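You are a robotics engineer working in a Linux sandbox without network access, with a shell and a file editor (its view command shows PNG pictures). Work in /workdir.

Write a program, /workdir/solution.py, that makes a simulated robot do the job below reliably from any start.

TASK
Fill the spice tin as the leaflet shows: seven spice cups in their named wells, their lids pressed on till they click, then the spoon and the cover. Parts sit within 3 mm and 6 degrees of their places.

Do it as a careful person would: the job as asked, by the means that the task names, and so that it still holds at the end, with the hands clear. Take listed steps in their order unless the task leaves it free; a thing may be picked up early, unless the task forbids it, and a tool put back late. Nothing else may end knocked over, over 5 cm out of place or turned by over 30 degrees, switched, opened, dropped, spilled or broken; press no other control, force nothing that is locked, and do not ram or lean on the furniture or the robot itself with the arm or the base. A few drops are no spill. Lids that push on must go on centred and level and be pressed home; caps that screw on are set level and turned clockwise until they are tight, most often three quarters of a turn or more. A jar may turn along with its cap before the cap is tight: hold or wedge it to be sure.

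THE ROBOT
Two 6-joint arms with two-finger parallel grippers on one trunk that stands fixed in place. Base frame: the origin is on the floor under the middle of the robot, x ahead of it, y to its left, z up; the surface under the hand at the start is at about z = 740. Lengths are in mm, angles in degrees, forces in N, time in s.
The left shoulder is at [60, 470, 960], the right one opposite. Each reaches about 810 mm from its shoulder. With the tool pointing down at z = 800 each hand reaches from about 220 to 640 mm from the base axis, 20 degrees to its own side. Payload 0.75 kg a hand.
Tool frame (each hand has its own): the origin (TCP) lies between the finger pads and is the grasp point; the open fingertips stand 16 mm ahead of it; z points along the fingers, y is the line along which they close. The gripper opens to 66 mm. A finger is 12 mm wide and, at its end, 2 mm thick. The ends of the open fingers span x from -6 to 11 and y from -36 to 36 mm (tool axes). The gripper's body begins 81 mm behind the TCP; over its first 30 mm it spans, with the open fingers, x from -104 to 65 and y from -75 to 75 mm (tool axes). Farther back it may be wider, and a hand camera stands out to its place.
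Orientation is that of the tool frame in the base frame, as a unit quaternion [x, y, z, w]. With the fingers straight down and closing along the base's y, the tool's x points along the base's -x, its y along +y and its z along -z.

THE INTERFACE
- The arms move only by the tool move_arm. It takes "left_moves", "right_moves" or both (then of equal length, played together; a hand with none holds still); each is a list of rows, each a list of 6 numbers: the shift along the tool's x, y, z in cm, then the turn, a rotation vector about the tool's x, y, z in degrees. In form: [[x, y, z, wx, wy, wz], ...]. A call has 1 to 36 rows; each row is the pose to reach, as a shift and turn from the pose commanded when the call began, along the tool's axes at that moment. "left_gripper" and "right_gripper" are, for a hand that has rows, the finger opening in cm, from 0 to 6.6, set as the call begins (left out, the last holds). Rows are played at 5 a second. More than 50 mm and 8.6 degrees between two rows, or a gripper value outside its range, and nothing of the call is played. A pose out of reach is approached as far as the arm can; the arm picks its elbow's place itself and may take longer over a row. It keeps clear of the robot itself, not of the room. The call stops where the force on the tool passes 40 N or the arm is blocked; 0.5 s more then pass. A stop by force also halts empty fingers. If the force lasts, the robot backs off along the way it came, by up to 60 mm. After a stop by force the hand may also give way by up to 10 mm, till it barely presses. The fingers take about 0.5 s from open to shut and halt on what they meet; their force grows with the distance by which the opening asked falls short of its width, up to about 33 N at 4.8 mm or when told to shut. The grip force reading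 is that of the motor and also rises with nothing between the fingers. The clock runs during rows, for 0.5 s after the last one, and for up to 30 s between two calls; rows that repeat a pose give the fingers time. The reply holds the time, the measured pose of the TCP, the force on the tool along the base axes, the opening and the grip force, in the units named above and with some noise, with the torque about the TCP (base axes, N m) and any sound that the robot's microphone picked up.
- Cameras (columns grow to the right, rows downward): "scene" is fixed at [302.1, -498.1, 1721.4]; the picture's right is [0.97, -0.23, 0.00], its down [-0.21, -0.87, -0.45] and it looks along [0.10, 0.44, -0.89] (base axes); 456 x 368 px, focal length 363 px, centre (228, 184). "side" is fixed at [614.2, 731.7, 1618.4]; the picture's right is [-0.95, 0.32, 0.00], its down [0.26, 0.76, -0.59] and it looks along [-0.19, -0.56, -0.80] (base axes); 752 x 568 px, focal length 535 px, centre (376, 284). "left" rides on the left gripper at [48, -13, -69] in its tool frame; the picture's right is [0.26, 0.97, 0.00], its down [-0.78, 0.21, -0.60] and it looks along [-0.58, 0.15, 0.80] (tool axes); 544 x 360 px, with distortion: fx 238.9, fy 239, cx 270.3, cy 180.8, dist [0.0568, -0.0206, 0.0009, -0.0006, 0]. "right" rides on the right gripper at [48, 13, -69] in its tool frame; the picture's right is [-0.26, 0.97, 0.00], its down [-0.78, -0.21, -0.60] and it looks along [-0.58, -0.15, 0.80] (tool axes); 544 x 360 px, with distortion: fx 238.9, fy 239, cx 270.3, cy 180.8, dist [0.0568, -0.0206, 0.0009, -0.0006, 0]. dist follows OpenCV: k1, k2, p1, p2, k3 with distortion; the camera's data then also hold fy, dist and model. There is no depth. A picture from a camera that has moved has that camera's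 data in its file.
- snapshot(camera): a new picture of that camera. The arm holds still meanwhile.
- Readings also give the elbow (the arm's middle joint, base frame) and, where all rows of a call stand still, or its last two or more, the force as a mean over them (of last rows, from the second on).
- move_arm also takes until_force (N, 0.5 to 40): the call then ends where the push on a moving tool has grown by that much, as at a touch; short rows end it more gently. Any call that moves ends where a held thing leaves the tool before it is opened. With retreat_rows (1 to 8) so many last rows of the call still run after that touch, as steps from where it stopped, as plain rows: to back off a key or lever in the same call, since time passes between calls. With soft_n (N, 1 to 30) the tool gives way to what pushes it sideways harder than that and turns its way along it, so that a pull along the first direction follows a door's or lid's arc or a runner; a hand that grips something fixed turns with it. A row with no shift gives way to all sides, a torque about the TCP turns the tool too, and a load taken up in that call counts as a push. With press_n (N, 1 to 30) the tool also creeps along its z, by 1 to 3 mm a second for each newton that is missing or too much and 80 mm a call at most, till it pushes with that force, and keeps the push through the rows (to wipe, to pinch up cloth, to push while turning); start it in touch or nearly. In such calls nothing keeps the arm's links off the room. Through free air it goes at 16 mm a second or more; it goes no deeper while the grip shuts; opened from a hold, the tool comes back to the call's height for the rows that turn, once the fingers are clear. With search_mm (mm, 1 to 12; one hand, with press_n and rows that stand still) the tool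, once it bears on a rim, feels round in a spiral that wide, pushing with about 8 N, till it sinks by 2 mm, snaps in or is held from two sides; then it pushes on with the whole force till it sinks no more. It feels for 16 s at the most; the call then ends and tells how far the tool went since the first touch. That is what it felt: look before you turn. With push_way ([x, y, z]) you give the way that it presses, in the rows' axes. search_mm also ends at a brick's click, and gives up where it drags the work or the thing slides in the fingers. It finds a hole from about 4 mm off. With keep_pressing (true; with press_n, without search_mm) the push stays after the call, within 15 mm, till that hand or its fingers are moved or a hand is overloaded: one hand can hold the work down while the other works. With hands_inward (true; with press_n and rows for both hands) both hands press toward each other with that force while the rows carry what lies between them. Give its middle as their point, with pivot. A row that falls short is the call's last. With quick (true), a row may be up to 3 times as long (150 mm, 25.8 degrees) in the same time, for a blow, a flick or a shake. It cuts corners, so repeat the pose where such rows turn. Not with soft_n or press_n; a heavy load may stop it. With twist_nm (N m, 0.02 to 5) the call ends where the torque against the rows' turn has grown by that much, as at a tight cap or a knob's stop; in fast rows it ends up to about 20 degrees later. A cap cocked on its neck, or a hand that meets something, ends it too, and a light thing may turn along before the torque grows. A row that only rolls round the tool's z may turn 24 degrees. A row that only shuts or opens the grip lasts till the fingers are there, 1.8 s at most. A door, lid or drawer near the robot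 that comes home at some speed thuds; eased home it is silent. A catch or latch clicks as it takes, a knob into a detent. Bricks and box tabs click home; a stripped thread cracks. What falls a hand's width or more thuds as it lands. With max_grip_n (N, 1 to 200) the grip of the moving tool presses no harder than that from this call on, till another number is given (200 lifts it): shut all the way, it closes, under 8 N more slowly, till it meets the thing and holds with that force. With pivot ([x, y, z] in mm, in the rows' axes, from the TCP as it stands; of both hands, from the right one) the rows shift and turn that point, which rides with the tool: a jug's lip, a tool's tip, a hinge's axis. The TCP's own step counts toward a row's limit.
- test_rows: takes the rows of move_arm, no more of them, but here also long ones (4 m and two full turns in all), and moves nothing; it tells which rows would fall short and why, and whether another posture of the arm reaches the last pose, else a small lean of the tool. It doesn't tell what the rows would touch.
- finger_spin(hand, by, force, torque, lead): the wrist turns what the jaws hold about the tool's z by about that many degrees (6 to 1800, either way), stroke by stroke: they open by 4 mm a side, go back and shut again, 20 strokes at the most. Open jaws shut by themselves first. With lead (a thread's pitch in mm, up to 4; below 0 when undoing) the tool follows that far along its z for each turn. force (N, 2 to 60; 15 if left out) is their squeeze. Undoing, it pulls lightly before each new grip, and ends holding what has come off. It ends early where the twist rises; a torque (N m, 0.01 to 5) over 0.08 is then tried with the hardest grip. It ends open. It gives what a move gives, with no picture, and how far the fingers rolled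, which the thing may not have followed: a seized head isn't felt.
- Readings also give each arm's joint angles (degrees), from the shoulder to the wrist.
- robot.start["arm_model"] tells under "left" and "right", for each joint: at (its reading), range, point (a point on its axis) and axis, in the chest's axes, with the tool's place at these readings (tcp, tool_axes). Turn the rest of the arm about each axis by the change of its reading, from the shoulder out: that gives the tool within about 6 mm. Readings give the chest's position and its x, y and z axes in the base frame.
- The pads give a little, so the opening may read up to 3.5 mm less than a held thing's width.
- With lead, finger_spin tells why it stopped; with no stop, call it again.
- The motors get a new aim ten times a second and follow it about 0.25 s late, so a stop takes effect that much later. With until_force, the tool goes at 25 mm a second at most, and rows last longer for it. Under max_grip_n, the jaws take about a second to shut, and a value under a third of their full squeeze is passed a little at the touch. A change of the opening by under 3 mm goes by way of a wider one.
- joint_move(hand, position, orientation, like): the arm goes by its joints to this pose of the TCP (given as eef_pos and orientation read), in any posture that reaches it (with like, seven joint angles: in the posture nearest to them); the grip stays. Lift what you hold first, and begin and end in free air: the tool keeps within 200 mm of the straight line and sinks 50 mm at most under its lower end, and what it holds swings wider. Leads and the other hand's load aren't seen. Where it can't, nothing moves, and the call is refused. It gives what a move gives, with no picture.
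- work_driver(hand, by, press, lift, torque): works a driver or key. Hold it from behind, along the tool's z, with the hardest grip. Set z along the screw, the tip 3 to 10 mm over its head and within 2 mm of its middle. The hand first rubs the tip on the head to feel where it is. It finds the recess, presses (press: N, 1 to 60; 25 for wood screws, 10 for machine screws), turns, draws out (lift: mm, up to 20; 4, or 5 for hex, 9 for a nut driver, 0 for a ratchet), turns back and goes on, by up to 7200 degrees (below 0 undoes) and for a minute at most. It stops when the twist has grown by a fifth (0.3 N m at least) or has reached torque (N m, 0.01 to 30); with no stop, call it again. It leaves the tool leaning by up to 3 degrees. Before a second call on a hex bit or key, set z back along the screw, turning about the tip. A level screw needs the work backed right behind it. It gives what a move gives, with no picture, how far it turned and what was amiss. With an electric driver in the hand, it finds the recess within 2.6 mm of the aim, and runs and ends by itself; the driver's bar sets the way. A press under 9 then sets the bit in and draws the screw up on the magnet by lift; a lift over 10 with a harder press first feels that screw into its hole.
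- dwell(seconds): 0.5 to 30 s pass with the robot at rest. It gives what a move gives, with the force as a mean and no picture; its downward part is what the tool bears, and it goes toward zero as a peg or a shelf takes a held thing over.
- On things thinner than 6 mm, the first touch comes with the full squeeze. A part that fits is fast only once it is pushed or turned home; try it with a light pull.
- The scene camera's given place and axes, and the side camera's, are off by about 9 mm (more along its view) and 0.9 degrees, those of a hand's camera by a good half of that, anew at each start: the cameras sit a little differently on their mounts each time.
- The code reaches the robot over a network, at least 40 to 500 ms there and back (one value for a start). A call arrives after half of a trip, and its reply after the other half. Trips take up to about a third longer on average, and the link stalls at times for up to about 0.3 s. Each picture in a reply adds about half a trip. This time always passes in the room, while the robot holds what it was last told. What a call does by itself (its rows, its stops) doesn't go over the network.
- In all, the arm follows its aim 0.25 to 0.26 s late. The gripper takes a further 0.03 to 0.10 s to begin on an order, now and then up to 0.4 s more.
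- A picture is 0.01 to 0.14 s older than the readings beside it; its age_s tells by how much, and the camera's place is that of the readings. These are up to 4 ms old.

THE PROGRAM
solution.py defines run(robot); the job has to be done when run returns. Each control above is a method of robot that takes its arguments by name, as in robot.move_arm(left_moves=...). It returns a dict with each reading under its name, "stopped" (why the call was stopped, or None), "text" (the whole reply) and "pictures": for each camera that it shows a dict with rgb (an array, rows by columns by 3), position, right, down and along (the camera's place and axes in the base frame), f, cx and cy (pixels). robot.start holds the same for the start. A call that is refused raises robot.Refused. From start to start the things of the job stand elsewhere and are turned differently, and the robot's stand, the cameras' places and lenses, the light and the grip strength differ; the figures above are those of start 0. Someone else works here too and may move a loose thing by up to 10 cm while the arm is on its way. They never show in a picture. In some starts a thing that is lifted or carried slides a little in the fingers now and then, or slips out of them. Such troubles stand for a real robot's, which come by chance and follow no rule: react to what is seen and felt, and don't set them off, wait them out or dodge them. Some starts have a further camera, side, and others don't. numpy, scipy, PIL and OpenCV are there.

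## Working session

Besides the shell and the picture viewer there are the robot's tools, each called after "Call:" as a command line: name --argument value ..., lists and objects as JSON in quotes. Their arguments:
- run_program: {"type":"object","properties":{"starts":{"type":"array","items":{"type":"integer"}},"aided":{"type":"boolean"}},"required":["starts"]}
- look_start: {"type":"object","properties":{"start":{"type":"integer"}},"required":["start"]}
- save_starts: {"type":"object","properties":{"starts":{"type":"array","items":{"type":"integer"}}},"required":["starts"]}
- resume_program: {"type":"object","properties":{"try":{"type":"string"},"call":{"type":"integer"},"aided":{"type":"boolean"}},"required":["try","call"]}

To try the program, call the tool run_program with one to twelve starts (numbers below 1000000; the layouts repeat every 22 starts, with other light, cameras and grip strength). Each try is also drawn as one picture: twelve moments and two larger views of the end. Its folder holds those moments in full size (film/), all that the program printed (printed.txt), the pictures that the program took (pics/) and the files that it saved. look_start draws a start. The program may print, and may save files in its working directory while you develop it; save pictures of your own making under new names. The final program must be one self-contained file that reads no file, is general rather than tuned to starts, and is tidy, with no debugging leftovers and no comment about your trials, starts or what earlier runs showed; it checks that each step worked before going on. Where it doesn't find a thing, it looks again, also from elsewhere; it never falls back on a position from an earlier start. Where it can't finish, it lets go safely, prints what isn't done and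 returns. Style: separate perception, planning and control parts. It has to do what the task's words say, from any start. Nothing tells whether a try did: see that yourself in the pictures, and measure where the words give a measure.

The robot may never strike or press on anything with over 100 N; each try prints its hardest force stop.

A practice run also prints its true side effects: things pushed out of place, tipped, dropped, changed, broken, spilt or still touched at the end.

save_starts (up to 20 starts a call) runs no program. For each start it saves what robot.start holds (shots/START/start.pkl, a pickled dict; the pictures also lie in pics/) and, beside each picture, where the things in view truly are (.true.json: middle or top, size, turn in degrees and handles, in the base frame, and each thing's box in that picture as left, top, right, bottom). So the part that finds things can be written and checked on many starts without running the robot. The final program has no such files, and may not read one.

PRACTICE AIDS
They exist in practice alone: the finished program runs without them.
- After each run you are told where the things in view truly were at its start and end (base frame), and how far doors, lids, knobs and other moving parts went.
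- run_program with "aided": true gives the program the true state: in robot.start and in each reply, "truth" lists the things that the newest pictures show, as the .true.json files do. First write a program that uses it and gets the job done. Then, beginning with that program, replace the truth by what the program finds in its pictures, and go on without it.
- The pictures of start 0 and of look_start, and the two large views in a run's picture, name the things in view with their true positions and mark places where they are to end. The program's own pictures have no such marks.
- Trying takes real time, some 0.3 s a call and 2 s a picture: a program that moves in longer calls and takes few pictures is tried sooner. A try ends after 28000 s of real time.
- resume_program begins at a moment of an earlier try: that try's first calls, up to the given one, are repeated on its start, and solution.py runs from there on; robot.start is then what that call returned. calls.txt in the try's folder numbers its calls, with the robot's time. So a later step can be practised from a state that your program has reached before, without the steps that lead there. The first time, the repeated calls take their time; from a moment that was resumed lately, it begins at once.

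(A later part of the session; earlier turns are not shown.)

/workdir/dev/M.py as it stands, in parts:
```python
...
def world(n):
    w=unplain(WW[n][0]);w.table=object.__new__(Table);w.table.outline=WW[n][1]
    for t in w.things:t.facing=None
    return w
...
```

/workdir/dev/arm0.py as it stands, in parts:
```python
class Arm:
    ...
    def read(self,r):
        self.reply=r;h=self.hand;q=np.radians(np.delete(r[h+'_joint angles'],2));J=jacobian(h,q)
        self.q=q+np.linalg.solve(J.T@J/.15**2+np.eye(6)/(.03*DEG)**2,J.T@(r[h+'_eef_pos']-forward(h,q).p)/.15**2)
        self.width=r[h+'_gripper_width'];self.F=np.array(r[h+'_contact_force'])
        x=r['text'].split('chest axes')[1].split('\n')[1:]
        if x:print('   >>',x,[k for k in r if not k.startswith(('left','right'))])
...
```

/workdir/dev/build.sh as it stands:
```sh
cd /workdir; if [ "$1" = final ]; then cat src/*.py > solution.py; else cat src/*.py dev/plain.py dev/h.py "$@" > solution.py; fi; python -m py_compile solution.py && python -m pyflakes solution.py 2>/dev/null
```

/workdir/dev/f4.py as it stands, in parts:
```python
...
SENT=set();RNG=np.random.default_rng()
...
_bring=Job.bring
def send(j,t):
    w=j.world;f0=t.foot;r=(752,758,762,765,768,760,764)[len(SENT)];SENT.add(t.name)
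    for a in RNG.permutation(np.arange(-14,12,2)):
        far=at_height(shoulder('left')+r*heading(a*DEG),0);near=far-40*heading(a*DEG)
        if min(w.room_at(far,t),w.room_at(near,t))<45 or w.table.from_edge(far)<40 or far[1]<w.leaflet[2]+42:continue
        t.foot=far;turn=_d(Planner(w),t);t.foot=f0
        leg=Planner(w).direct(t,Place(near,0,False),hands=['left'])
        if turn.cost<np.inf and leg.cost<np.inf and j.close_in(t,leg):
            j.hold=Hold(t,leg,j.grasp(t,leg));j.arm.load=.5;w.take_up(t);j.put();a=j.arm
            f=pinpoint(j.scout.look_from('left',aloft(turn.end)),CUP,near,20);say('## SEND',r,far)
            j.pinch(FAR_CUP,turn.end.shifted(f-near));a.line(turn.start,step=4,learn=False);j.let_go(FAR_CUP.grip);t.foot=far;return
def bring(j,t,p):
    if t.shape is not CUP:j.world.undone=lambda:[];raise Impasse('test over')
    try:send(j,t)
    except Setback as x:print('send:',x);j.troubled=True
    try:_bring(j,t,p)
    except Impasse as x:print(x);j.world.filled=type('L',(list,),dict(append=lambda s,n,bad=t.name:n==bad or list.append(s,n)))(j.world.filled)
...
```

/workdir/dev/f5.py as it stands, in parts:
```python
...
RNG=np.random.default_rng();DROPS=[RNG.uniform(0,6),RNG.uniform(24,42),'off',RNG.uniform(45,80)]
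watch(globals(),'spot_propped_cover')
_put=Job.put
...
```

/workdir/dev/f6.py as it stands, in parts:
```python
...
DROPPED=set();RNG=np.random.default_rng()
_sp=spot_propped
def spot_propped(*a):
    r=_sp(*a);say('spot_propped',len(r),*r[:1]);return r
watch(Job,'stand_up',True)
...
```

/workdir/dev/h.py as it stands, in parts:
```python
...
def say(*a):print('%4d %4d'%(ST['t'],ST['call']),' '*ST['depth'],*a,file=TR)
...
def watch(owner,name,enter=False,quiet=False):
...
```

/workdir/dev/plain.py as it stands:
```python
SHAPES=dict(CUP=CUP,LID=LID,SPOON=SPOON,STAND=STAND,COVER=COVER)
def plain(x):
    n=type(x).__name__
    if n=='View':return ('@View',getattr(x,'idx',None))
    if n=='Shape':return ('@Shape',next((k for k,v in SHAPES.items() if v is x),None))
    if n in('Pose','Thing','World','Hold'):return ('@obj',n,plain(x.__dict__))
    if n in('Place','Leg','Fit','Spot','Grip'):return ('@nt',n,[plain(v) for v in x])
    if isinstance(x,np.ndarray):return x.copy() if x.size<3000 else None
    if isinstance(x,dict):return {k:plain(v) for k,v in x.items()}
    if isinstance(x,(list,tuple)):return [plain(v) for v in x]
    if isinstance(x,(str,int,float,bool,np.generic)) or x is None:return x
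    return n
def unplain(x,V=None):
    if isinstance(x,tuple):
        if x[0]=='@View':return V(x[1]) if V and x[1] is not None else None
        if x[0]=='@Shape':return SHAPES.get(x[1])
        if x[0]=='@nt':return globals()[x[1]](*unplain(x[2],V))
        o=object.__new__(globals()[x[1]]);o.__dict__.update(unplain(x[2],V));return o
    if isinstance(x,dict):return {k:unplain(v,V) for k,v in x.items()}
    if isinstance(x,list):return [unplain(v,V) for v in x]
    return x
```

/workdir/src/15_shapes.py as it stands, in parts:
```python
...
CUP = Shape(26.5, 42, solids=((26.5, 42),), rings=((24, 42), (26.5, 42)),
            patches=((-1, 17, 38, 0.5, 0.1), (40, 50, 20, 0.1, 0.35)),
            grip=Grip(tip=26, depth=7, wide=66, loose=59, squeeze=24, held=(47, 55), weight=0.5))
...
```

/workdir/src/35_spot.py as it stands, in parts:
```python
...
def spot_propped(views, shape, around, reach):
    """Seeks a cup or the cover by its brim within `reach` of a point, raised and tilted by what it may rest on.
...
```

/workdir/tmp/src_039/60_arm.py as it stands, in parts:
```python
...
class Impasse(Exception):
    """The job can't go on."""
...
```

```bash
cd /workdir; n=$(grep -n "## DROP" runs/041_start3/trace.txt | tail -1 | cut -d: -f1); tail -n +$n runs/041_start3/trace.txt | cut -c1-170 | grep -v -E "^\S+ \S+ (move|rows)" | head -70
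```

```text
1160  459   ## DROP [ 0.  0. 54.] from tin 68
1162  461   set_fingers 60 -> None [441.5 133.4 841.6] F [ 6.1 -4.7 -4.2] w 60.3
1167  463   set_fingers 0 20 -> None [442.3 131.9 880.5] F [ 3.7 -3.  -3. ] w 0.0
1167  463   RECOVER 
1169  465    set_fingers 10.00 -> None [442.2 132.  880.9] F [ 3.3 -1.4 -0.7] w 9.9
1172  468    set_fingers 66 -> None [439.6 134.1 878.1] F [-1.2  1.4  1.6] w 66.0
1172  468   CHECK mustard[442.3 131.9 740. ]
1172  469    look v135 left [439.6 134.1 878.1] w 66.0 mustard cup [442.0, 122.0, 807.0] tilt 0
1172  469    track_tin v135 [432.4  58.7 740. ] -> fit([431.9  58.4 740.1] t0.1 s0.63/0.72)
1172  469    fit_part v135 CUP [439.6 125.9 744.3] 8 -> fit([435.9 132.3 754.4] t0.1 s0.48/1.00)
1172  469    FIND_AGAIN mustard[439.6 125.9 740. ]
1175  471     look v136 left [401.8 148.6 929.4] w 66.0 mustard cup [442.0, 122.0, 807.0] tilt 0
1178  473     look v137 left [502.3 149.1 929.9] w 66.0 mustard cup [442.0, 122.0, 807.0] tilt 0
1183  475     look v138 left [453.1 148.7 930.6] w 66.0 mustard cup [442.0, 122.0, 807.0] tilt 0
1183  475     spot_propped 97 [485.5  19.8 745.8]
1183  475   = False
1183  475   CLOSE_IN mustard[440.1 125.2 787.5] leg(left c7 l22 h-84>-76 [531.9 218.4 740. ])
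1214  477    look v139 left [439.4 132.2 914.5] w 66.0 mustard cup [442.0, 122.0, 807.0] tilt 0
1214  477    fit_part v139 ? [440.1 125.2 787.5] 40 -> fit([439.3 125.3 787.1] t0.0 s1.00/1.00)
1214  477   = True
1214  477   GRASP mustard[439.3 125.3 787.5] leg(left c7 l22 h-84>-76 [531.9 218.4 740. ])
1216  479    look v140 left [438.1 132.1 862.8] w 66.0 mustard cup [442.0, 122.0, 807.0] tilt 0
1216  479    fit_part v140 ? [439.3 125.3 787.5] 40 -> fit([439.5 125.2 787. ] t0.0 s0.99/1.00)
1217  480    settle [438.9 131.3 850.5] 1.50 -> None [438.7 131.6 851.3] F [ 0.4 -1.1  2.8] w 66.0
1221  482    lower [438.9 131.3 829.5] -> 0.38 [438.5 131.6 829.8] F [ 0.9 -2.   2.6] w 66.0
1223  484    set_fingers 0 24 -> None [437.7 131.1 830. ] F [ 0.  -1.3 -0.2] w 52.1
1223  484   = [-10.5  -0.1  41.6]
1223  484   PUT 
1226  486    look v141 left [530.6 225.4 840.5] w 52.1 mustard cup [536.0, 215.0, 818.0] tilt 0
1226  486    fit_part v141 CUP [532.4 219.  797.8] 6 -> fit([532.8 218.8 797.3] t0.3 s0.83/0.71)
1226  486    fit_held v141 CUP [-10.5  -0.1  41.6] -> [-10.5  -0.6  42.1]
1228  487    settle [530.3 224.4 787. ] 3 [-10.5  -0.6  42.1] -> None [529.3 224.6 786.9] F [-0.3  1.8  2.3] w 52.1
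1229  488    lower [530.3 224.4 782. ] -> 1.73 [531.2 224.  783.7] F [-6.7  4.   2.5] w 52.1
1232  490    set_fingers 59 -> None [530.5 224.1 784. ] F [ 0.2 -0.5 -0.6] w 59.2
1235  492    set_fingers 66 -> None [532.1 224.4 869.6] F [ 5.2 -2.8 -3.5] w 66.0
1235  492   CLOSE_IN mustard[532.9 217.9 740. ] leg(left c4 l28 h-82>-96 tin)
1237  494    look v142 left [531.2 224.4 867. ] w 66.0 mustard cup [537.0, 213.0, 761.0] tilt 0
1237  494    fit_part v142 ? [532.9 217.9 740. ] 40 -> fit([533.6 217.4 740.7] t0.0 s1.00/1.00)
1237  494   = True
1237  494   GRASP mustard[533.6 217.4 740. ] leg(left c4 l28 h-82>-96 tin)
1240  496    look v143 left [532.2 223.  814.7] w 66.0 mustard cup [537.0, 213.0, 761.0] tilt 0
1240  496    fit_part v143 ? [533.6 217.4 740. ] 40 -> fit([533.4 217.5 740.6] t0.0 s1.00/1.00)
1241  497    settle [532.5 224.3 802.5] 1.50 -> None [533.  223.6 803. ] F [ 0.1 -0.6  2.5] w 66.0
1244  499    lower [532.5 224.3 781.5] -> -0.61 [532.1 224.7 780.9] F [-5.6  2.2  2. ] w 66.0
1247  501    set_fingers 0 24 -> None [532.9 224.6 781.4] F [2.4 0.3 0.3] w 51.9
1247  501   = [-13.1   0.   39.9]
1247  501   PUT 
1251  503    look v144 left [441.2 133.5 838.6] w 51.9 mustard cup [443.0, 122.0, 819.0] tilt 0
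1251  503    fit_part v144 CUP [440.6 126.  797.2] 6 -> fit([440.7 125.9 798.1] t0.3 s0.82/0.73)
1251  503    fit_held v144 CUP [-13.1   0.   39.9] -> [-12.7  -0.2  39.1]
1251  503    track_tin v144 [431.9  58.4 740. ] -> fit([431.8  58.2 740.2] t0.1 s0.68/0.42)
1256  506    settle [440.3 132.9 802.8] 1 [-12.7  -0.2  39.1] -> None [446. 126. 822.] F [-1.5  2.7 19.9] w 52.1
1257  507    lower [440.3 132.9 783.8] -> 38.46 [445.1 127.2 822.2] F [ 1.1 -1.9 10.4] w 51.9
1259  508    press 3 -> None [444.4 128.  822. ] F [ 2.2 -1.8 12.1] w 52.1
1261  509    lower [440.3 132.9 783.8] -> 38.10 [444.4 128.4 821.9] F [ 0.4 -0.3 10.9] w 51.9
1263  512    look v145 left [442.2 130.3 822.3] w 51.9 mustard cup [444.0, 120.0, 807.0] tilt 0
1263  512    fit_part v145 CUP [441.5 123.3 781.9] 6 -> fit([440.8 122.7 782.4] t0.5 s0.65/0.72)
1263  512    fit_held v145 CUP [-12.7  -0.2  39.1] -> [-12.3   0.8  38.8]
1263  512    track_tin v145 [431.8  58.2 740. ] -> fit([431.7  58.7 740.3] t0.1 s0.64/0.42)
1267  515    settle [440.6 133.9 802.3] 1 [-12.3   0.8  38.8] -> None [444.9 127.7 817.9] F [-5.   2.4 17.8] w 51.7
1268  516    lower [440.6 133.9 783.3] -> 34.68 [444.3 128.5 818. ] F [ 0.  -1.9 11.3] w 51.7
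1270  517    press 3 -> None [444.1 129.1 817.8] F [ 2.4 -4.  14.4] w 51.7
1271  518    lower [440.6 133.9 783.3] -> 34.49 [443.9 129.6 817.8] F [-1.4 -1.5 11.9] w 51.7
1273  521    look v146 left [440.3 134.  818.5] w 51.7 mustard cup [442.0, 124.0, 807.0] tilt 0
1273  521    fit_part v146 CUP [438.9 126.3 778.8] 6 -> fit([438.9 126.7 782.7] t0.0 s0.60/0.71)
1273  521    fit_held v146 CUP [-12.3   0.8  38.8] -> [-10.9   1.   35.1]
1273  521    track_tin v146 [431.7  58.7 740. ] -> fit([431.7  58.  740.5] t0.4 s0.63/0.40)
1277  524    settle [441.1 130.7 799. ] 1 [-10.9   1.   35.1] -> None [449.4 127.6 813.4] F [ 1.   0.7 17.8] w 51.7
1279  525    lower [441.1 130.7 780. ] -> 33.54 [448.8 127.8 813.5] F [ 7.3 -3.2 11.8] w 51.7
1280  526    press 3 -> None [447.5 128.4 813.2] F [ 5.1 -2.8 14.5] w 51.7
```

```bash
cd /workdir; cp -r src tmp/src_041; python - <<'E'
a=open('dev/f4.py').read();b=open('dev/f5.py').read()
a=a.replace("    if t.shape is not CUP:j.world.undone=lambda:[];raise Impasse('test over')\n","    if t.shape is not CUP or len(SENT)>=4:return _bring(j,t,p)\n").replace("(752,758,762,765,768,760,764)","(748,758,762,764)")
b=b.replace("watch(globals(),'spot_propped_cover')","_sp=spot_propped\ndef spot_propped(*a):\n    r=_sp(*a);say('spot_propped',len(r),*r[:1]);return r")
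open('dev/f7.py','w').write(a+b)
E
sh dev/build.sh dev/f7.py
```

```text
(no output)
```

Call:
run_program --starts '[17,180,200,4]' --aided true

```text
start 17: the program ran to its end; ended at 1034 s after 536 calls; force stops 0; side effects: none; picture: runs/042_start17/film.png
truly, at the start (base frame, mm): spice tin middle [487.0, 106.0, 760.0], turned -93.0 degrees; garam masala cup middle [318.0, 589.0, 761.0], turned 86.0 degrees; turmeric cup middle [467.0, 582.0, 761.0], turned -36.0 degrees; chilli cup middle [314.0, 330.0, 761.0], turned 179.0 degrees; cardamom cup middle [754.0, 480.0, 761.0], turned -53.0 degrees; mustard cup middle [610.0, 282.0, 761.0], turned 51.0 degrees; coriander cup middle [706.0, 361.0, 761.0], turned -69.0 degrees; mace cup middle [415.0, 444.0, 761.0], turned -142.0 degrees; spice spoon middle [446.0, -63.0, 774.0], turned -116.0 degrees; tin cover middle [554.0, -249.0, 787.0], turned -91.0 degrees; cup lid middle [317.0, 191.0, 751.0], turned -103.0 degrees; cup lid middle [299.0, 96.0, 751.0], turned 26.0 degrees; cup lid middle [361.0, -308.0, 751.0], turned -162.0 degrees; cup lid middle [340.0, -79.0, 751.0], turned 37.0 degrees; cup lid middle [331.0, -212.0, 751.0], turned -87.0 degrees; cup lid middle [309.0, -397.0, 751.0], turned -126.0 degrees
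truly, at the end (base frame, mm): spice tin middle [491.0, 101.0, 760.0], turned -92.0 degrees; garam masala cup middle [491.0, 100.0, 765.0], turned 40.0 degrees; turmeric cup middle [489.0, 32.0, 765.0], turned -103.0 degrees; chilli cup middle [550.0, 65.0, 765.0], turned -157.0 degrees; cardamom cup middle [788.0, 359.0, 761.0], turned -52.0 degrees; mustard cup middle [493.0, 168.0, 765.0], turned -1.0 degrees; coriander cup middle [432.0, 137.0, 765.0], turned -94.0 degrees; mace cup middle [431.0, 69.0, 765.0], turned -153.0 degrees; spice spoon middle [446.0, -63.0, 774.0], turned -116.0 degrees; tin cover middle [554.0, -249.0, 787.0], turned -91.0 degrees; cup lid middle [550.0, 65.0, 793.0], turned -41.0 degrees; cup lid middle [491.0, 100.0, 793.0], turned 85.0 degrees; cup lid middle [489.0, 32.0, 793.0], turned 171.0 degrees; cup lid middle [493.0, 168.0, 793.0], turned 47.0 degrees; cup lid middle [432.0, 137.0, 793.0], turned -114.0 degrees; cup lid middle [309.0, -397.0, 751.0], turned -126.0 degrees
send: the cardamom cup is not where it was
Setback: the move stopped: stopped in row 11 (left hand): the held thing left the tool; the commanded pose is now the measured one.
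the cardamom cup is out of reach
send: the move stopped: stopped in row 6 (left hand): the held thing left the tool; the commanded pose is now the measured one
Setback: the move stopped: stopped in row 20 (left hand): the held thing left the tool; the commanded pose is now the measured one.
~~~~~~~~~~~~^^^^^^^^^^^^^^^
  File "solution.py", line 1344, in next_lid
    i, j = min(zip(*linear_sum_assignment(costs)),
           ~~~^^^^^^^^^^^^^^^^^^^^^^^^^^^^^^^^^^^^
               key=lambda pair: costs[pair] + 10 * (legs[pair[0]][pair[1]].hand != hand))
               ^^^^^^^^^^^^^^^^^^^^^^^^^^^^^^^^^^^^^^^^^^^^^^^^^^^^^^^^^^^^^^^^^^^^^^^^^^
ValueError: min() iterable argument is empty

start 180: the program ran to its end; ended at 1266 s after 791 calls; force stops 0; side effects: none; picture: runs/042_start180/film.png
truly, at the start (base frame, mm): spice tin middle [517.0, 71.0, 760.0], turned -93.0 degrees; garam masala cup middle [341.0, 250.0, 761.0], turned -91.0 degrees; turmeric cup middle [360.0, 447.0, 761.0], turned 180.0 degrees; chilli cup middle [353.0, 355.0, 761.0], turned 85.0 degrees; cardamom cup middle [277.0, 447.0, 761.0], turned 89.0 degrees; mustard cup middle [470.0, 516.0, 761.0], turned -178.0 degrees; coriander cup middle [721.0, 305.0, 761.0], turned 84.0 degrees; mace cup middle [642.0, 457.0, 761.0], turned -98.0 degrees; spice spoon middle [404.0, -106.0, 774.0], turned -99.0 degrees; tin cover middle [500.0, -260.0, 787.0], turned -90.0 degrees; cup lid middle [468.0, 354.0, 751.0], turned 152.0 degrees; cup lid middle [343.0, 148.0, 751.0], turned 96.0 degrees; cup lid middle [246.0, 33.0, 751.0], turned -106.0 degrees; cup lid middle [326.0, -113.0, 751.0], turned -65.0 degrees; cup lid middle [330.0, -232.0, 751.0], turned -30.0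 degrees; cup lid middle [329.0, -349.0, 751.0], turned -131.0 degrees
truly, at the end (base frame, mm): spice tin middle [522.0, 66.0, 760.0], turned -93.0 degrees; garam masala cup middle [524.0, 65.0, 765.0], turned -66.0 degrees; turmeric cup middle [519.0, -1.0, 765.0], turned 87.0 degrees; chilli cup middle [580.0, 28.0, 765.0], turned 36.0 degrees; cardamom cup middle [584.0, 95.0, 765.0], turned 163.0 degrees; mustard cup middle [526.0, 133.0, 765.0], turned 157.0 degrees; coriander cup middle [465.0, 102.0, 765.0], turned 27.0 degrees; mace cup middle [461.0, 36.0, 765.0], turned 175.0 degrees; spice spoon middle [433.0, 71.0, 786.0], turned -94.0 degrees; tin cover middle [523.0, 65.0, 801.0], turned -82.0 degrees; cup lid middle [524.0, 65.0, 793.0], turned 174.0 degrees; cup lid middle [526.0, 133.0, 793.0], turned 146.0 degrees; cup lid middle [580.0, 28.0, 793.0], turned -31.0 degrees; cup lid middle [584.0, 95.0, 793.0], turned -35.0 degrees; cup lid middle [465.0, 102.0, 793.0], turned -34.0 degrees; cup lid middle [519.0, -1.0, 793.0], turned -176.0 degrees
send: the fingers got no proper hold
Setback: the mace cup is not where it was.
Setback: injected slip.
Setback: injected slip.
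Setback: injected slip.
The tin is filled and covered.

start 200: the program ran to its end; ended at 1039 s after 570 calls; force stops 0; side effects: none; picture: runs/042_start200/film.png
truly, at the start (base frame, mm): spice tin middle [556.0, 8.0, 760.0], turned 91.0 degrees; garam masala cup middle [751.0, 461.0, 761.0], turned 133.0 degrees; turmeric cup middle [412.0, 377.0, 761.0], turned 20.0 degrees; chilli cup middle [343.0, 265.0, 761.0], turned -7.0 degrees; cardamom cup middle [479.0, 487.0, 761.0], turned -72.0 degrees; mustard cup middle [392.0, 523.0, 761.0], turned 80.0 degrees; coriander cup middle [702.0, 353.0, 761.0], turned -172.0 degrees; mace cup middle [302.0, 380.0, 761.0], turned 145.0 degrees; spice spoon middle [399.0, -149.0, 774.0], turned -84.0 degrees; tin cover middle [583.0, -338.0, 787.0], turned -3.0 degrees; cup lid middle [296.0, 118.0, 751.0], turned -175.0 degrees; cup lid middle [314.0, 41.0, 751.0], turned 179.0 degrees; cup lid middle [383.0, 154.0, 751.0], turned 162.0 degrees; cup lid middle [341.0, -42.0, 751.0], turned -51.0 degrees; cup lid middle [370.0, -269.0, 751.0], turned -80.0 degrees; cup lid middle [373.0, -356.0, 751.0], turned -110.0 degrees
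truly, at the end (base frame, mm): spice tin middle [567.0, 4.0, 760.0], turned 89.0 degrees; garam masala cup middle [568.0, 4.0, 765.0], turned 85.0 degrees; turmeric cup middle [569.0, 73.0, 765.0], turned 100.0 degrees; chilli cup middle [818.0, 477.0, 761.0], turned 80.0 degrees; cardamom cup middle [509.0, -28.0, 765.0], turned -70.0 degrees; mustard cup middle [566.0, -64.0, 765.0], turned 51.0 degrees; coriander cup middle [625.0, -32.0, 765.0], turned 92.0 degrees; mace cup middle [626.0, 36.0, 765.0], turned -178.0 degrees; spice spoon middle [399.0, -149.0, 774.0], turned -84.0 degrees; tin cover middle [583.0, -338.0, 787.0], turned -3.0 degrees; cup lid middle [626.0, 36.0, 793.0], turned -116.0 degrees; cup lid middle [569.0, 73.0, 793.0], turned -125.0 degrees; cup lid middle [383.0, 154.0, 751.0], turned 162.0 degrees; cup lid middle [509.0, -28.0, 793.0], turned -93.0 degrees; cup lid middle [625.0, -32.0, 793.0], turned -102.0 degrees; cup lid middle [566.0, -64.0, 793.0], turned -149.0 degrees
the chilli cup is out of reach
send: the fingers got no proper hold
Setback: the turmeric cup did not arrive over its place.
~~~~~~~~~~~~^^^^^^^^^^^^^^^
  File "solution.py", line 1344, in next_lid
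    i, j = min(zip(*linear_sum_assignment(costs)),
           ~~~^^^^^^^^^^^^^^^^^^^^^^^^^^^^^^^^^^^^
               key=lambda pair: costs[pair] + 10 * (legs[pair[0]][pair[1]].hand != hand))
               ^^^^^^^^^^^^^^^^^^^^^^^^^^^^^^^^^^^^^^^^^^^^^^^^^^^^^^^^^^^^^^^^^^^^^^^^^^
ValueError: min() iterable argument is empty

start 4: the program ran to its end; ended at 2093 s after 944 calls; force stops 0; side effects: none; picture: runs/042_start4/film.png
truly, at the start (base frame, mm): spice tin middle [517.0, 71.0, 760.0], turned -93.0 degrees; garam masala cup middle [341.0, 250.0, 761.0], turned -91.0 degrees; turmeric cup middle [360.0, 447.0, 761.0], turned 180.0 degrees; chilli cup middle [353.0, 355.0, 761.0], turned 85.0 degrees; cardamom cup middle [277.0, 447.0, 761.0], turned 89.0 degrees; mustard cup middle [470.0, 516.0, 761.0], turned -178.0 degrees; coriander cup middle [721.0, 305.0, 761.0], turned 84.0 degrees; mace cup middle [642.0, 457.0, 761.0], turned -98.0 degrees; spice spoon middle [404.0, -106.0, 774.0], turned -99.0 degrees; tin cover middle [500.0, -260.0, 787.0], turned -90.0 degrees; cup lid middle [468.0, 354.0, 751.0], turned 152.0 degrees; cup lid middle [343.0, 148.0, 751.0], turned 96.0 degrees; cup lid middle [246.0, 33.0, 751.0], turned -106.0 degrees; cup lid middle [326.0, -113.0, 751.0], turned -65.0 degrees; cup lid middle [330.0, -232.0, 751.0], turned -30.0 degrees; cup lid middle [329.0, -349.0, 751.0], turned -131.0 degrees
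truly, at the end (base frame, mm): spice tin middle [520.0, 69.0, 760.0], turned -93.0 degrees; garam masala cup middle [520.0, 69.0, 765.0], turned -70.0 degrees; turmeric cup middle [516.0, 2.0, 765.0], turned -165.0 degrees; chilli cup middle [577.0, 32.0, 765.0], turned 107.0 degrees; cardamom cup middle [581.0, 100.0, 765.0], turned 89.0 degrees; mustard cup middle [524.0, 138.0, 765.0], turned 156.0 degrees; coriander cup middle [462.0, 107.0, 765.0], turned 25.0 degrees; mace cup middle [460.0, 39.0, 765.0], turned -162.0 degrees; spice spoon middle [431.0, 75.0, 786.0], turned -95.0 degrees; tin cover middle [498.0, 251.0, 827.0], turned -92.0 degrees; cup lid middle [524.0, 138.0, 793.0], turned 174.0 degrees; cup lid middle [520.0, 69.0, 793.0], turned 146.0 degrees; cup lid middle [581.0, 100.0, 793.0], turned -33.0 degrees; cup lid middle [577.0, 32.0, 793.0], turned -34.0 degrees; cup lid middle [462.0, 107.0, 793.0], turned -33.0 degrees; cup lid middle [516.0, 2.0, 793.0], turned -175.0 degrees
send: the cardamom cup is not where it was
send: the fingers got no proper hold
Setback: injected slip.
Setback: injected slip.
Setback: injected slip.
Setback: the cover is not where it was.
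Setback: the cover is not where it was.
Setback: the cover is not where it was.
Setback: the cover is not where it was.
Setback: the cover is not where it was.
Setback: the cover is not where it was.
Setback: the cover is not where it was.
Setback: the cover is not where it was.
Setback: the cover is not where it was.
Setback: the cover is not where it was.
Setback: the cover is not where it was.
Setback: the cover is not where it was.
Setback: the cover is not where it was.
Setback: the cover is not where it was.
Setback: the cover is not where it was.
Setback: the cover is not where it was.
Setback: the cover is not where it was.
Setback: the cover is not where it was.
Setback: the cover is not where it was.
Setback: the cover is not where it was.
Setback: the cover is not where it was.
Setback: the cover is not where it was.
Setback: the cover is not where it was.
Setback: the cover is not where it was.
Setback: the cover is not where it was.
Setback: the cover is not where it was.
Setback: the cover is not where it was.
Setback: the cover is not where it was.
Setback: the cover is not where it was.
Setback: the cover is not where it was.
Setback: the cover is not where it was.
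Setback: the cover is not where it was.
Setback: the cover is not where it was.
Giving up: the cover won't go to its place.
Not done: the cover is not on
```

```bash
cd /workdir; cat src/55_plan.py
```

```text
# ======================================================================================================================
# Planning: which hand takes a part, how it holds it, and the way it carries it
# ======================================================================================================================

PLATFORM_FRONT, PLATFORM_TOP = 180.0, 838.0       # the robot's own base plate
LEANS = np.array([6, 14, 22, 28, 33, 38, 43, 50, 57]) * DEG
SWINGS = np.r_[12:90:6, 90:181:15, -12:-90:-6, -90:-170:-15] * DEG
HOVER = 85.0                                      # how far over a grip the hand looks and arrives

# Where a part is to go: its foot there (in the tin's frame, if `in_tin`), and how deep it sinks in on the way.
Place = namedtuple("Place", "foot entry in_tin")

# One hand's carrying of a part: the lean of the fingers, and the bearing of that lean at either end.
Leg = namedtuple("Leg", "cost hand lean pick_head put_head place")
NO_LEG = Leg(np.inf, *[None] * 5)

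# A shift of the tin by a pinch on its rim. The leg's place is that of the pinch.
Slide = namedtuple("Slide", "cost leg shift")

# The turning of a fallen cup, or the sliding of a far one: the tool's poses to take it and to let it go.
Turn = namedtuple("Turn", "cost hand start end")


def grip_pose(shape, foot, head, lean):
    axes = tool_axes(head, lean)
    middle = foot + UP * (shape.grip.tip + shape.grip.depth * np.cos(lean) + 6 * abs(np.sin(lean)))
    return Pose(middle - axes @ [3, 0, 16 - shape.grip.depth], axes)


@dataclass
class Hold:
    """A thing in the fingers, and the leg that it is on."""
    thing: Thing
    leg: Leg
    part: Pose      # its foot, in the tool frame

    def corners(self):
        return self.part(cylinder(*self.thing.shape.solids[0]))

    def tool_at(self, foot):
        """The tool's pose at the end of the leg, with the thing upright and its foot at this point."""
        axes = tool_axes(self.leg.put_head, self.leg.lean)
        axes = rot(np.cross(axes @ self.part.R[:, 2], UP)) @ axes
        return Pose(foot - axes @ self.part.p, axes)


def swing_of(hand, point, head):
    return wrap(SIDE[hand] * (bearing(point - shoulder(hand)) - head))


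def cheapest(options):
    return min(options, key=lambda option: option.cost, default=NO_LEG)


class Planner:
    """Plans for the world as it stands at one moment. A thing that is `leaving` its spot is not in the way there."""

    def __init__(self, world, leaving=None):
        self.world, self.solids, self.known = world, world.solids(but=leaving), {}

    def foot_of(self, place):
        return self.world.tin(place.foot) if place.in_tin else place.foot

    def clearance(self, points, but=None):
        """Each point's distance from the surroundings, leaving out what stands right at `but`."""
        def beside(places):
            return abs(norm(places[..., None, :2] - self.solids[:, :2]) - self.solids[:, 2])

        x, y, z = points.T
        gaps = np.maximum(beside(points) - self.solids[:, 3], z[:, None] - self.solids[:, 4])
        front, low, high = self.world.leaflet
        return np.min([(gaps if but is None else gaps[:, beside(but) > 5]).min(1), z - TABLE,
                       np.maximum(x - PLATFORM_FRONT, z - PLATFORM_TOP) - 5,
                       np.max([front + 0.45 * (z - TABLE) - x, low - y, y - high], axis=0)], axis=0)

    def stance_cost(self, hand, shape, foot, head, lean, opening):
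        """How awkward a grip is: the nearer to joint limits and to other things, the more. Infinite if it can't be."""
        key = hand, shape.grip, tuple(foot), head, lean, opening
            self.known[key] = np.inf
            pose = grip_pose(shape, foot, head, lean)
            if reachable(hand, pose):
                q = np.array([inverse(hand, pose), inverse(hand, aloft(pose.shifted(UP * HOVER)))])
                slack = np.minimum(q - JOINT_LOW, JOINT_HIGH - q).min(0)
                gaps = self.clearance(pose(hand_points(opening)), but=foot)
                gap = min(gaps.min(), gaps[-len(HAND_BODY):].min() - 6)
                if slack.min() > 0 and gap > 1:
                    self.known[key] = 20 / (gap + 1) + 3 * np.sum(np.exp(-slack / (8 * DEG)))

    def head_choices(self, hand, thing, start, end):
        """The heads to pick and to put with, and an extra cost for each pair of them."""
        if thing.facing is None:
            picks, puts = (bearing(foot - shoulder(hand)) - SIDE[hand] * SWINGS for foot in (start, end))
            return picks, puts, 0
        # Shut on its flat sides the spoon turns to suit the fingers; its edges have to be met squarely.
        quarters, slants = np.array([(k, s) for k in range(4) for s in (range(-30, 31, 10) if k % 2 == 0 else [0])]).T
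        extra = np.where((quarters[:, None] - np.arange(4)) % 2, np.inf, 0)
        extra += (4 * (quarters % 2) + abs(slants) / 15)[:, None]
        puts = bearing(self.world.tin.R[:, 0]) + np.arange(4) * 90 * DEG
        return thing.facing + (90 * quarters + slants) * DEG, puts, extra

    def direct(self, thing, place, start=None, hands=HANDS):
        """The best single leg for a thing."""
        start, end, grip, legs = thing.foot if start is None else start, self.foot_of(place), thing.shape.grip, []
        for hand in hands:
            if norm((np.array([start, end]) - shoulder(hand))[:, :2]).max() > 780:
                continue
            picks, puts, extra = self.head_choices(hand, thing, start, end)
            a, b = swing_of(hand, start, picks)[:, None], swing_of(hand, end, puts)
            extra = extra + np.where(a * b > 0, 0.4 * (abs(a) + abs(b)) + 3 * (a < 0), np.inf)
            for lean in LEANS:
                putting = [self.stance_cost(hand, thing.shape, end, head, lean, grip.loose) for head in puts]
                if min(putting) < np.inf:
                    picking = [self.stance_cost(hand, thing.shape, start, head, lean, grip.wide) for head in picks]
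                    cost = extra + ((lean - 24 * DEG) / (14 * DEG)) ** 2 + np.add.outer(picking, putting)
                    i, j = np.unravel_index(cost.argmin(), cost.shape)
                    legs.append(Leg(cost[i, j], hand, lean, picks[i], puts[j], place))
        return cheapest(legs)

    def free_spots(self, thing):
        """Places on the table with room for a thing."""
        world, radius = self.world, thing.shape.radius
        spots = plan_grid(world.tin.p, 560, 20.0).reshape(-1, 3)
        spots = spots[(spots[:, 0] < world.leaflet[0] - radius - 30) & (world.room_at(spots, but=thing) > radius + 22)]
        return [foot for foot in spots if world.table.from_edge(foot) > radius + 18]

    def relay(self, thing, place):
        """The first of two legs: to a spot on the table from which the thing can be taken on."""
        spots, legs = self.free_spots(thing), []
        first = min(HANDS, key=lambda hand: norm(thing.foot - shoulder(hand)))
        for second in HANDS:
            def awkwardness(foot):
                stretch = sum((norm((foot - shoulder(hand))[:2]) - 480) ** 2 for hand in (first, second))
                return stretch / 200 + 0.2 * norm(foot - thing.foot) - min(self.world.room_at(foot, thing), 80)

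            for foot in sorted(spots, key=awkwardness)[:12:3]:
                onward = self.direct(thing, place, foot, [second])
                if onward.cost < np.inf:
                    leg = self.direct(thing, Place(foot, 0, False), hands=[first])
                    legs.append(leg._replace(cost=leg.cost + onward.cost))
        return cheapest(legs)

    def route(self, thing, place):
        """The leg to do next for a thing: straight to its place, or else to a spot on the way."""
        leg = self.direct(thing, place)
        if thing.foot[2] > TABLE:      # it may hang askew in the fingers, and is better set down level first
            leg = leg._replace(cost=leg.cost + 100)
        return leg if leg.cost < 25 or thing.shape is SPOON else cheapest([leg, self.relay(thing, place)])

    def with_tin_shifted(self, shift):
        world = copy.copy(self.world)
        world.tin = world.tin.shifted(shift)
        return Planner(world)

    def towing(self, thing, place):
        """The first of one or two slides that take the tin just far enough for the thing to be put in."""
        shifts = [way * length for length in range(20, 150, 15) for way in ring(36) if self.tin_has_room(way * length)]
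        slides, best = [self.sliding(shift) for shift in shifts], NO_LEG
        for shift, slide in zip(shifts, slides):
            if slide.cost < best.cost and self.helps(shift, thing, place):
                best = slide
        for shift in shifts:
            if best.cost == np.inf and self.helps(shift, thing, place):
                best = cheapest(s._replace(cost=s.cost + self.with_tin_shifted(s.shift).sliding(shift - s.shift).cost)
                                for s in slides if s.cost < np.inf)
        return best

    def helps(self, shift, thing, place):
        return self.with_tin_shifted(shift - 10 * unit(shift)).route(thing, place).cost < np.inf

    def tin_has_room(self, shift):
        world = self.world
        track = world.tin.p + np.outer([0.25, 0.5, 0.75, 1], shift)
        return (all(norm((track - t.foot)[:, :2]).min() > TIN_RADIUS + t.shape.radius + 8 for t in world.things)
                and world.table.from_edge(track[-1]) > TIN_RADIUS - 10
                and track[-1, 0] < world.leaflet[0] - TIN_RADIUS - 20)

    def sliding(self, shift):
        """The best way to pull the tin along, or else to push it."""
        if not self.tin_has_room(shift):
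            return NO_LEG
        tin, slides = self.world.tin, []
        for hand, pushes, slant, side, lean in itertools.product(HANDS, (0, 1), range(-24, 25, 8), (-90, 90), LEANS):
            around = bearing(shift) + (180 + slant / 3 if pushes else slant) * DEG
            foot, head = tin.p + RIM_RADIUS * heading(around), around + side * DEG
            if reachable(hand, grip_pose(RIM, foot + shift, head, lean)):
                leg = Leg(self.stance_cost(hand, RIM, foot, head, lean, RIM.grip.wide), hand, lean, head, head,
                          Place(tin.inverse()(foot), 0, True))
                slides.append(Slide(leg.cost + 3 * lean + 8 * pushes + abs(slant) / 6 + norm(shift) / 12, leg, shift))
        return cheapest(slides)

    def righting(self, cup):
        """The best way to tip a fallen cup back until it settles on its foot, or else to lay it handy for that.

        The fingers shut on its sides, or a quarter turn from that on the top of its ends, by which it can't be tipped.
        """
        def cost_of(hand, *stance):
            return self.stance_cost(hand, FALLEN_CUP, *stance, FALLEN_CUP.grip.wide)

        spots = sorted(self.free_spots(cup), key=lambda p: norm(p - cup.foot) - 4 * min(self.world.room_at(p, cup), 80))
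        turns = []
        for hand, quarter, lean in itertools.product(HANDS, range(4), np.r_[LEANS, -LEANS]):
            across, rise, tips = quarter * 90 * DEG, UP * 18 * (quarter % 2), {0, (70, 0, -70, 0)[quarter] * DEG}
            start = cup.foot + rise, cup.facing + across, lean
            if cost_of(hand, *start) == np.inf:
                continue
            for foot, tip, mouth in itertools.product(spots[:60:8], tips, np.arange(0, 360, 30) * DEG):
                end = foot + rise, mouth + across, lean + tip
                later = 0 if tip else 50 + cost_of(hand, foot, mouth + np.pi, 33 * DEG)
                turns.append(Turn(cost_of(hand, *start) + cost_of(hand, *end) + later + norm(foot - cup.foot) / 50,
                                  hand, grip_pose(FALLEN_CUP, *start), grip_pose(FALLEN_CUP, *end)))
        return cheapest(turns)

    def drawing_in(self, cup):
        """The best way to slide a cup nearer from the end of the reach, pinched short of its middle if need be."""
        hand, turns = min(HANDS, key=lambda hand: norm(cup.foot - shoulder(hand))), []
        outward = bearing(cup.foot - shoulder(hand))
        slide = max((-40 * heading(outward + veer * DEG) for veer in (0, -20, 20, -40, 40, -60, 60)),
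                    key=lambda way: min(self.world.room_at(cup.foot + way, but=cup), CUP.radius + 12))
        for short, swing, lean in itertools.product(range(19), range(-12, 13, 3), range(42, 55)):
            head = outward + swing * DEG
            stances = [(cup.foot - short * heading(head) + s * slide, head, (lean - 10 * s) * DEG) for s in (0, 0.5, 1)]
            cost = max(self.stance_cost(hand, FAR_CUP, *stance, FAR_CUP.grip.wide) for stance in stances)
            turns.append(Turn(cost + (short / 8) ** 2, hand, *(grip_pose(FAR_CUP, *stance) for stance in stances[::2])))
        return cheapest(turns)

    def onward(self, hold, place):
        """The leg under way, led to a place anew with the grip that it has."""
        leg, thing, end, legs = hold.leg, hold.thing, self.foot_of(place), []
        for head in self.head_choices(leg.hand, thing, end, end)[1]:
            swing = swing_of(leg.hand, end, head)
            faces_right = thing.facing is None or abs(wrap(head - leg.put_head, np.pi)) < 45 * DEG
            if faces_right and swing * swing_of(leg.hand, thing.foot, leg.pick_head) > 0:
                cost = self.stance_cost(leg.hand, thing.shape, end, head, leg.lean, thing.shape.grip.loose)
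                legs.append(leg._replace(cost=cost + 0.4 * abs(swing), put_head=head, place=place))
        return cheapest(legs)

    def parking(self, hold):
        """The leg under way, led to a free spot near where it began. The spoon goes back into its stand."""
        thing = hold.thing
        spots = [] if thing.shape is SPOON else self.free_spots(thing)
        for foot in sorted(spots, key=lambda foot: norm(foot - thing.foot)):
            leg = self.onward(hold, Place(foot, 0, False))
            if leg.cost < np.inf:
                return leg
        return hold.leg._replace(put_head=hold.leg.pick_head, place=Place(thing.foot, 19, False))

    def next_lid(self, hand):
        """The lid to fetch next and its well, so that few lids have to change hands, and `hand` goes on if it can."""
        lids, names = self.world.all_of(LID), [name for name in self.world.filled if name not in self.world.lidded]
        legs = [[self.direct(lid, lid_place(name)) for name in names] for lid in lids]
        costs = np.minimum([[leg.cost for leg in row] for row in legs], 30)
        i, j = min(zip(*linear_sum_assignment(costs)),
                   key=lambda pair: costs[pair] + 10 * (legs[pair[0]][pair[1]].hand != hand))
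        return lids[i], names[j]

    def carry_path(self, hand, start, goal, opening, load):
        """Carries a load (its corners in the tool frame) upright, and no higher than need be, to over a pose."""
        wrists = [pose([0, 0, -HAND_LENGTH]) - shoulder(hand) for pose in (start, goal)]
        a, b = (np.array([bearing(w), norm(w[:2]), (bearing(pose.R[:, 0]) - bearing(w)) % (2 * np.pi)])
                for w, pose in zip(wrists, (start, goal)))
        points = np.vstack([hand_points(opening)[::2], load])
        lowest, best = start(load)[:, 2].min() - TABLE, (-np.inf, None)
        for height, pull in sorted(itertools.product(range(58, 140, 10), (0, 50, 100, 160, -50)),
                                   key=lambda choice: choice[0] + 0.25 * abs(choice[1])):
            poses = []
            for s in eased(max((norm(goal.p - start.p) + 2 * abs(pull)) / 28, abs(b - a)[::2].sum() / (6 * DEG))):
                around, out, swing = a + (b - a) * s
                axes = rot_z(around + swing - a[0] - a[2]) @ start.R
                wrist = heading(around) * (out - 4 * s * (1 - s) * pull) + UP * (wrists[0][2] + height - lowest)
                poses.append(Pose(shoulder(hand) + wrist + axes[:, 2] * HAND_LENGTH, axes))
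            gap = min(self.clearance(pose(points)).min() - 20 * (not reachable(hand, pose)) for pose in poses)
            best = max(best, (gap, poses), key=lambda option: option[0])
            if gap > 10:
                break
        return straight_path(hand, start, Pose(np.r_[start.p[:2], best[1][0].p[2]], start.R), 15) + [
            inverse(hand, pose) for pose in best[1]]


def cup_place(name):
    return Place(WELLS[name] + UP * WELL_FLOOR, 14, True)


def lid_place(name):
    return Place(WELLS[name] + UP * LID_SEAT, 5, True)


SPOON_PLACE, COVER_PLACE = Place(SOCKET + UP * 12, 22, True), Place(UP * 14, 15, True)
```

```bash
cd /workdir; grep -n -E "cardamom|SEND|draw c|RECOVER|\*\*" runs/042_start17/trace.txt | cut -c1-190 | head -50; echo; n=$(grep -n "## DROP" runs/042_start4/trace.txt | tail -1 | cut -d: -f1); tail -n +$n runs/042_start4/trace.txt | cut -c1-170 | head -42
```

```text
79: 190   93  ## SEND 748 [796.6 599.9 740. ]
87: 209  105    draw c7 r748 short5 [-12.6  69.   40.7  23.6  22.6 150.6]
121: 265  142  CLOSE_IN cardamom[759.8 475.1 740. ] leg(left c13 l43 h24>12 [774.1 394.9 740. ])
122: 286  145   look v43 left [753.6 472.  866.6] w 65.9 cardamom cup [754.0, 480.0, 761.0] tilt 0
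125: 286  145  GRASP cardamom[760.4 475.  740. ] leg(left c13 l43 h24>12 [774.1 394.9 740. ])
126: 288  147   look v44 left [750.9 474.1 811.7] w 65.9 cardamom cup [762.0, 388.0, 761.0] tilt 0
128: 288  147   !! grasp Setback('the cardamom cup is not where it was')
129: 288  147  BRING cardamom[760.4 475.  740. ]
130: 288  147   RECOVER 
132: 293  150   CLOSE_IN cardamom[760.4 475.  740. ] leg(left c7 l38 h-18>-82 tin)
133: 312  154    look v45 left [750.7 477.5 864. ] w 65.9 cardamom cup [762.0, 388.0, 761.0] tilt 0
134: 312  154    MOVED cardamom [760.4 475.  740. ] [768.7 381.2 740. ]
137: 312  154   CLOSE_IN cardamom[768.7 381.1 740. ] leg(left c13 l38 h5>14 tin)
138: 334  158    look v46 left [759.3 382.2 861.4] w 65.9 cardamom cup [762.0, 388.0, 761.0] tilt 0
141: 334  158   GRASP cardamom[768.3 382.5 740. ] leg(left c13 l38 h5>14 tin)
142: 336  160    look v47 left [760.9 383.2 812.9] w 65.9 cardamom cup [762.0, 388.0, 761.0] tilt 0
149: 347  167    ** None stopped in row 11 (left hand): the held thing left the tool; the commanded pose is now the measured one
151: 347  167   RECOVER 
154: 353  172    FIND_AGAIN cardamom[719.7 345.1 740. ]
158: 379  180   DRAW_IN cardamom[794.  354.1 740. ]
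159: 379  180    !! draw_in Impasse('the cardamom cup is out of reach')
160: 379  180   !! bring Impasse('the cardamom cup is out of reach')
184: 435  203  ## SEND 762 [821.5 496.6 740. ]
192: 452  213    draw c13 r762 short16 [   0.9   69.    42.6  -31.    18.6 -143.2]
251: 572  273  ## SEND 764 [816.6 576.3 740. ]
255: 583  279  ** None stopped in row 6 (left hand): the held thing left the tool; the commanded pose is now the measured one
257: 583  279   RECOVER 
265: 609  287    draw c12 r759 short14 [  -4.3   68.9   43.2  -41.3   19.5 -130.9]
344: 762  361    ** None stopped in row 20 (left hand): the held thing left the tool; the commanded pose is now the measured one
346: 762  361   RECOVER 
425: 867  431    ** snap None
453: 896  450    ** snap None
481: 926  470    ** snap None
509: 962  490    ** snap None
537: 994  509    ** snap None
566:1027  530    ** snap None

1538  696   ## DROP 58.838916748691375
1546  699   set_fingers 31.30 -> None [515.2 246.9 923.5] F [-7.3  3.1 -2.3] w 31.3
1550  701   set_fingers 0 20 -> None [516.1 246.  941.4] F [-0.3  1.  -4.1] w 0.0
1550  701   RECOVER 
1553  703    set_fingers 10.00 -> None [516.6 247.  941.2] F [ 4.4 -1.  -1. ] w 9.9
1557  706    set_fingers 66 -> None [513.7 248.  939.3] F [-2.3  1.3  1.4] w 66.0
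1557  706    FIND_AGAIN cover[516.1 246.  740. ]
1560  708     look v139 left [487.2 310.5 930.6] w 66.0 tin cover [498.0, 251.0, 827.0] tilt 22
1565  710     look v140 left [586.6 237.2 929.7] w 66.0 tin cover [498.0, 251.0, 827.0] tilt 22
1569  712     look v141 left [538.1 311.7 929.2] w 66.0 tin cover [498.0, 251.0, 827.0] tilt 22
1569  712     spot_propped 5 [480.9 257.4 779. ]
1569  712   CLOSE_IN cover[480.9 257.4 779. ] leg(left c3 l22 h-69>-57 [496.2 490.1 740. ])
1584  714    look v142 left [478.8 263.9 953.7] w 66.0 tin cover [498.0, 251.0, 827.0] tilt 22
1584  714    fit_part v142 ? [480.9 257.4 779. ] 40 -> fit([477.4 257.9 778.7] t0.0 s0.26/0.63)
1584  714    spot_propped 7 [480.5 256.7 778.4]
1584  714   = True
1584  714   GRASP cover[480.5 256.7 778.4] leg(left c3 l22 h-69>-57 [496.2 490.1 740. ])
1589  716    look v143 left [478.1 262.9 906.2] w 49.9 tin cover [498.0, 251.0, 827.0] tilt 22
1589  716    fit_part v143 ? [480.5 256.7 778.4] 40 -> fit([477.8 257.7 778.4] t0.0 s0.19/0.50)
1589  716    spot_propped 2 [496.1 250.5 784.6]
1589  716    !! grasp Setback('the cover is not where it was')
1589  716   RECOVER 
1595  718    set_fingers 59.90 -> None [477.3 263.6 905.3] F [ 3.5 -1.7 -0.7] w 60.0
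1596  719   CLOSE_IN cover[480.5 256.7 778.4] leg(left c3 l22 h-69>-57 [496.2 490.1 740. ])
1599  721    look v144 left [477.4 262.8 952.9] w 66.0 tin cover [498.0, 251.0, 827.0] tilt 22
1599  721    fit_part v144 ? [480.5 256.7 778.4] 40 -> fit([477.1 258.1 778. ] t0.0 s0.26/0.63)
1599  721    spot_propped 6 [480.2 256.9 778.3]
1599  721   = True
1599  721   GRASP cover[480.2 256.9 778.3] leg(left c3 l22 h-69>-57 [496.2 490.1 740. ])
1604  723    look v145 left [478.5 263.4 906. ] w 49.9 tin cover [498.0, 251.0, 827.0] tilt 22
1604  723    fit_part v145 ? [480.2 256.9 778.3] 40 -> fit([477.9 257.9 778.8] t0.0 s0.25/0.50)
1604  723    spot_propped 2 [496.2 251.1 784.6]
1604  723    !! grasp Setback('the cover is not where it was')
1604  723   RECOVER 
1610  725    set_fingers 59.90 -> None [477.7 264.4 904.7] F [-0.2 -0.6 -1.7] w 60.0
1611  726   CLOSE_IN cover[480.2 256.9 778.3] leg(left c3 l22 h-69>-57 [496.2 490.1 740. ])
1614  728    look v146 left [477.8 263.2 952. ] w 66.0 tin cover [498.0, 251.0, 827.0] tilt 22
1614  728    fit_part v146 ? [480.2 256.9 778.3] 40 -> fit([477.2 257.9 778. ] t0.0 s0.25/0.63)
1614  728    spot_propped 9 [480.3 256.7 778.4]
1614  728   = True
1614  728   GRASP cover[480.3 256.7 778.4] leg(left c3 l22 h-69>-57 [496.2 490.1 740. ])
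1619  730    look v147 left [479.2 262.6 906.6] w 49.9 tin cover [498.0, 251.0, 827.0] tilt 22
```

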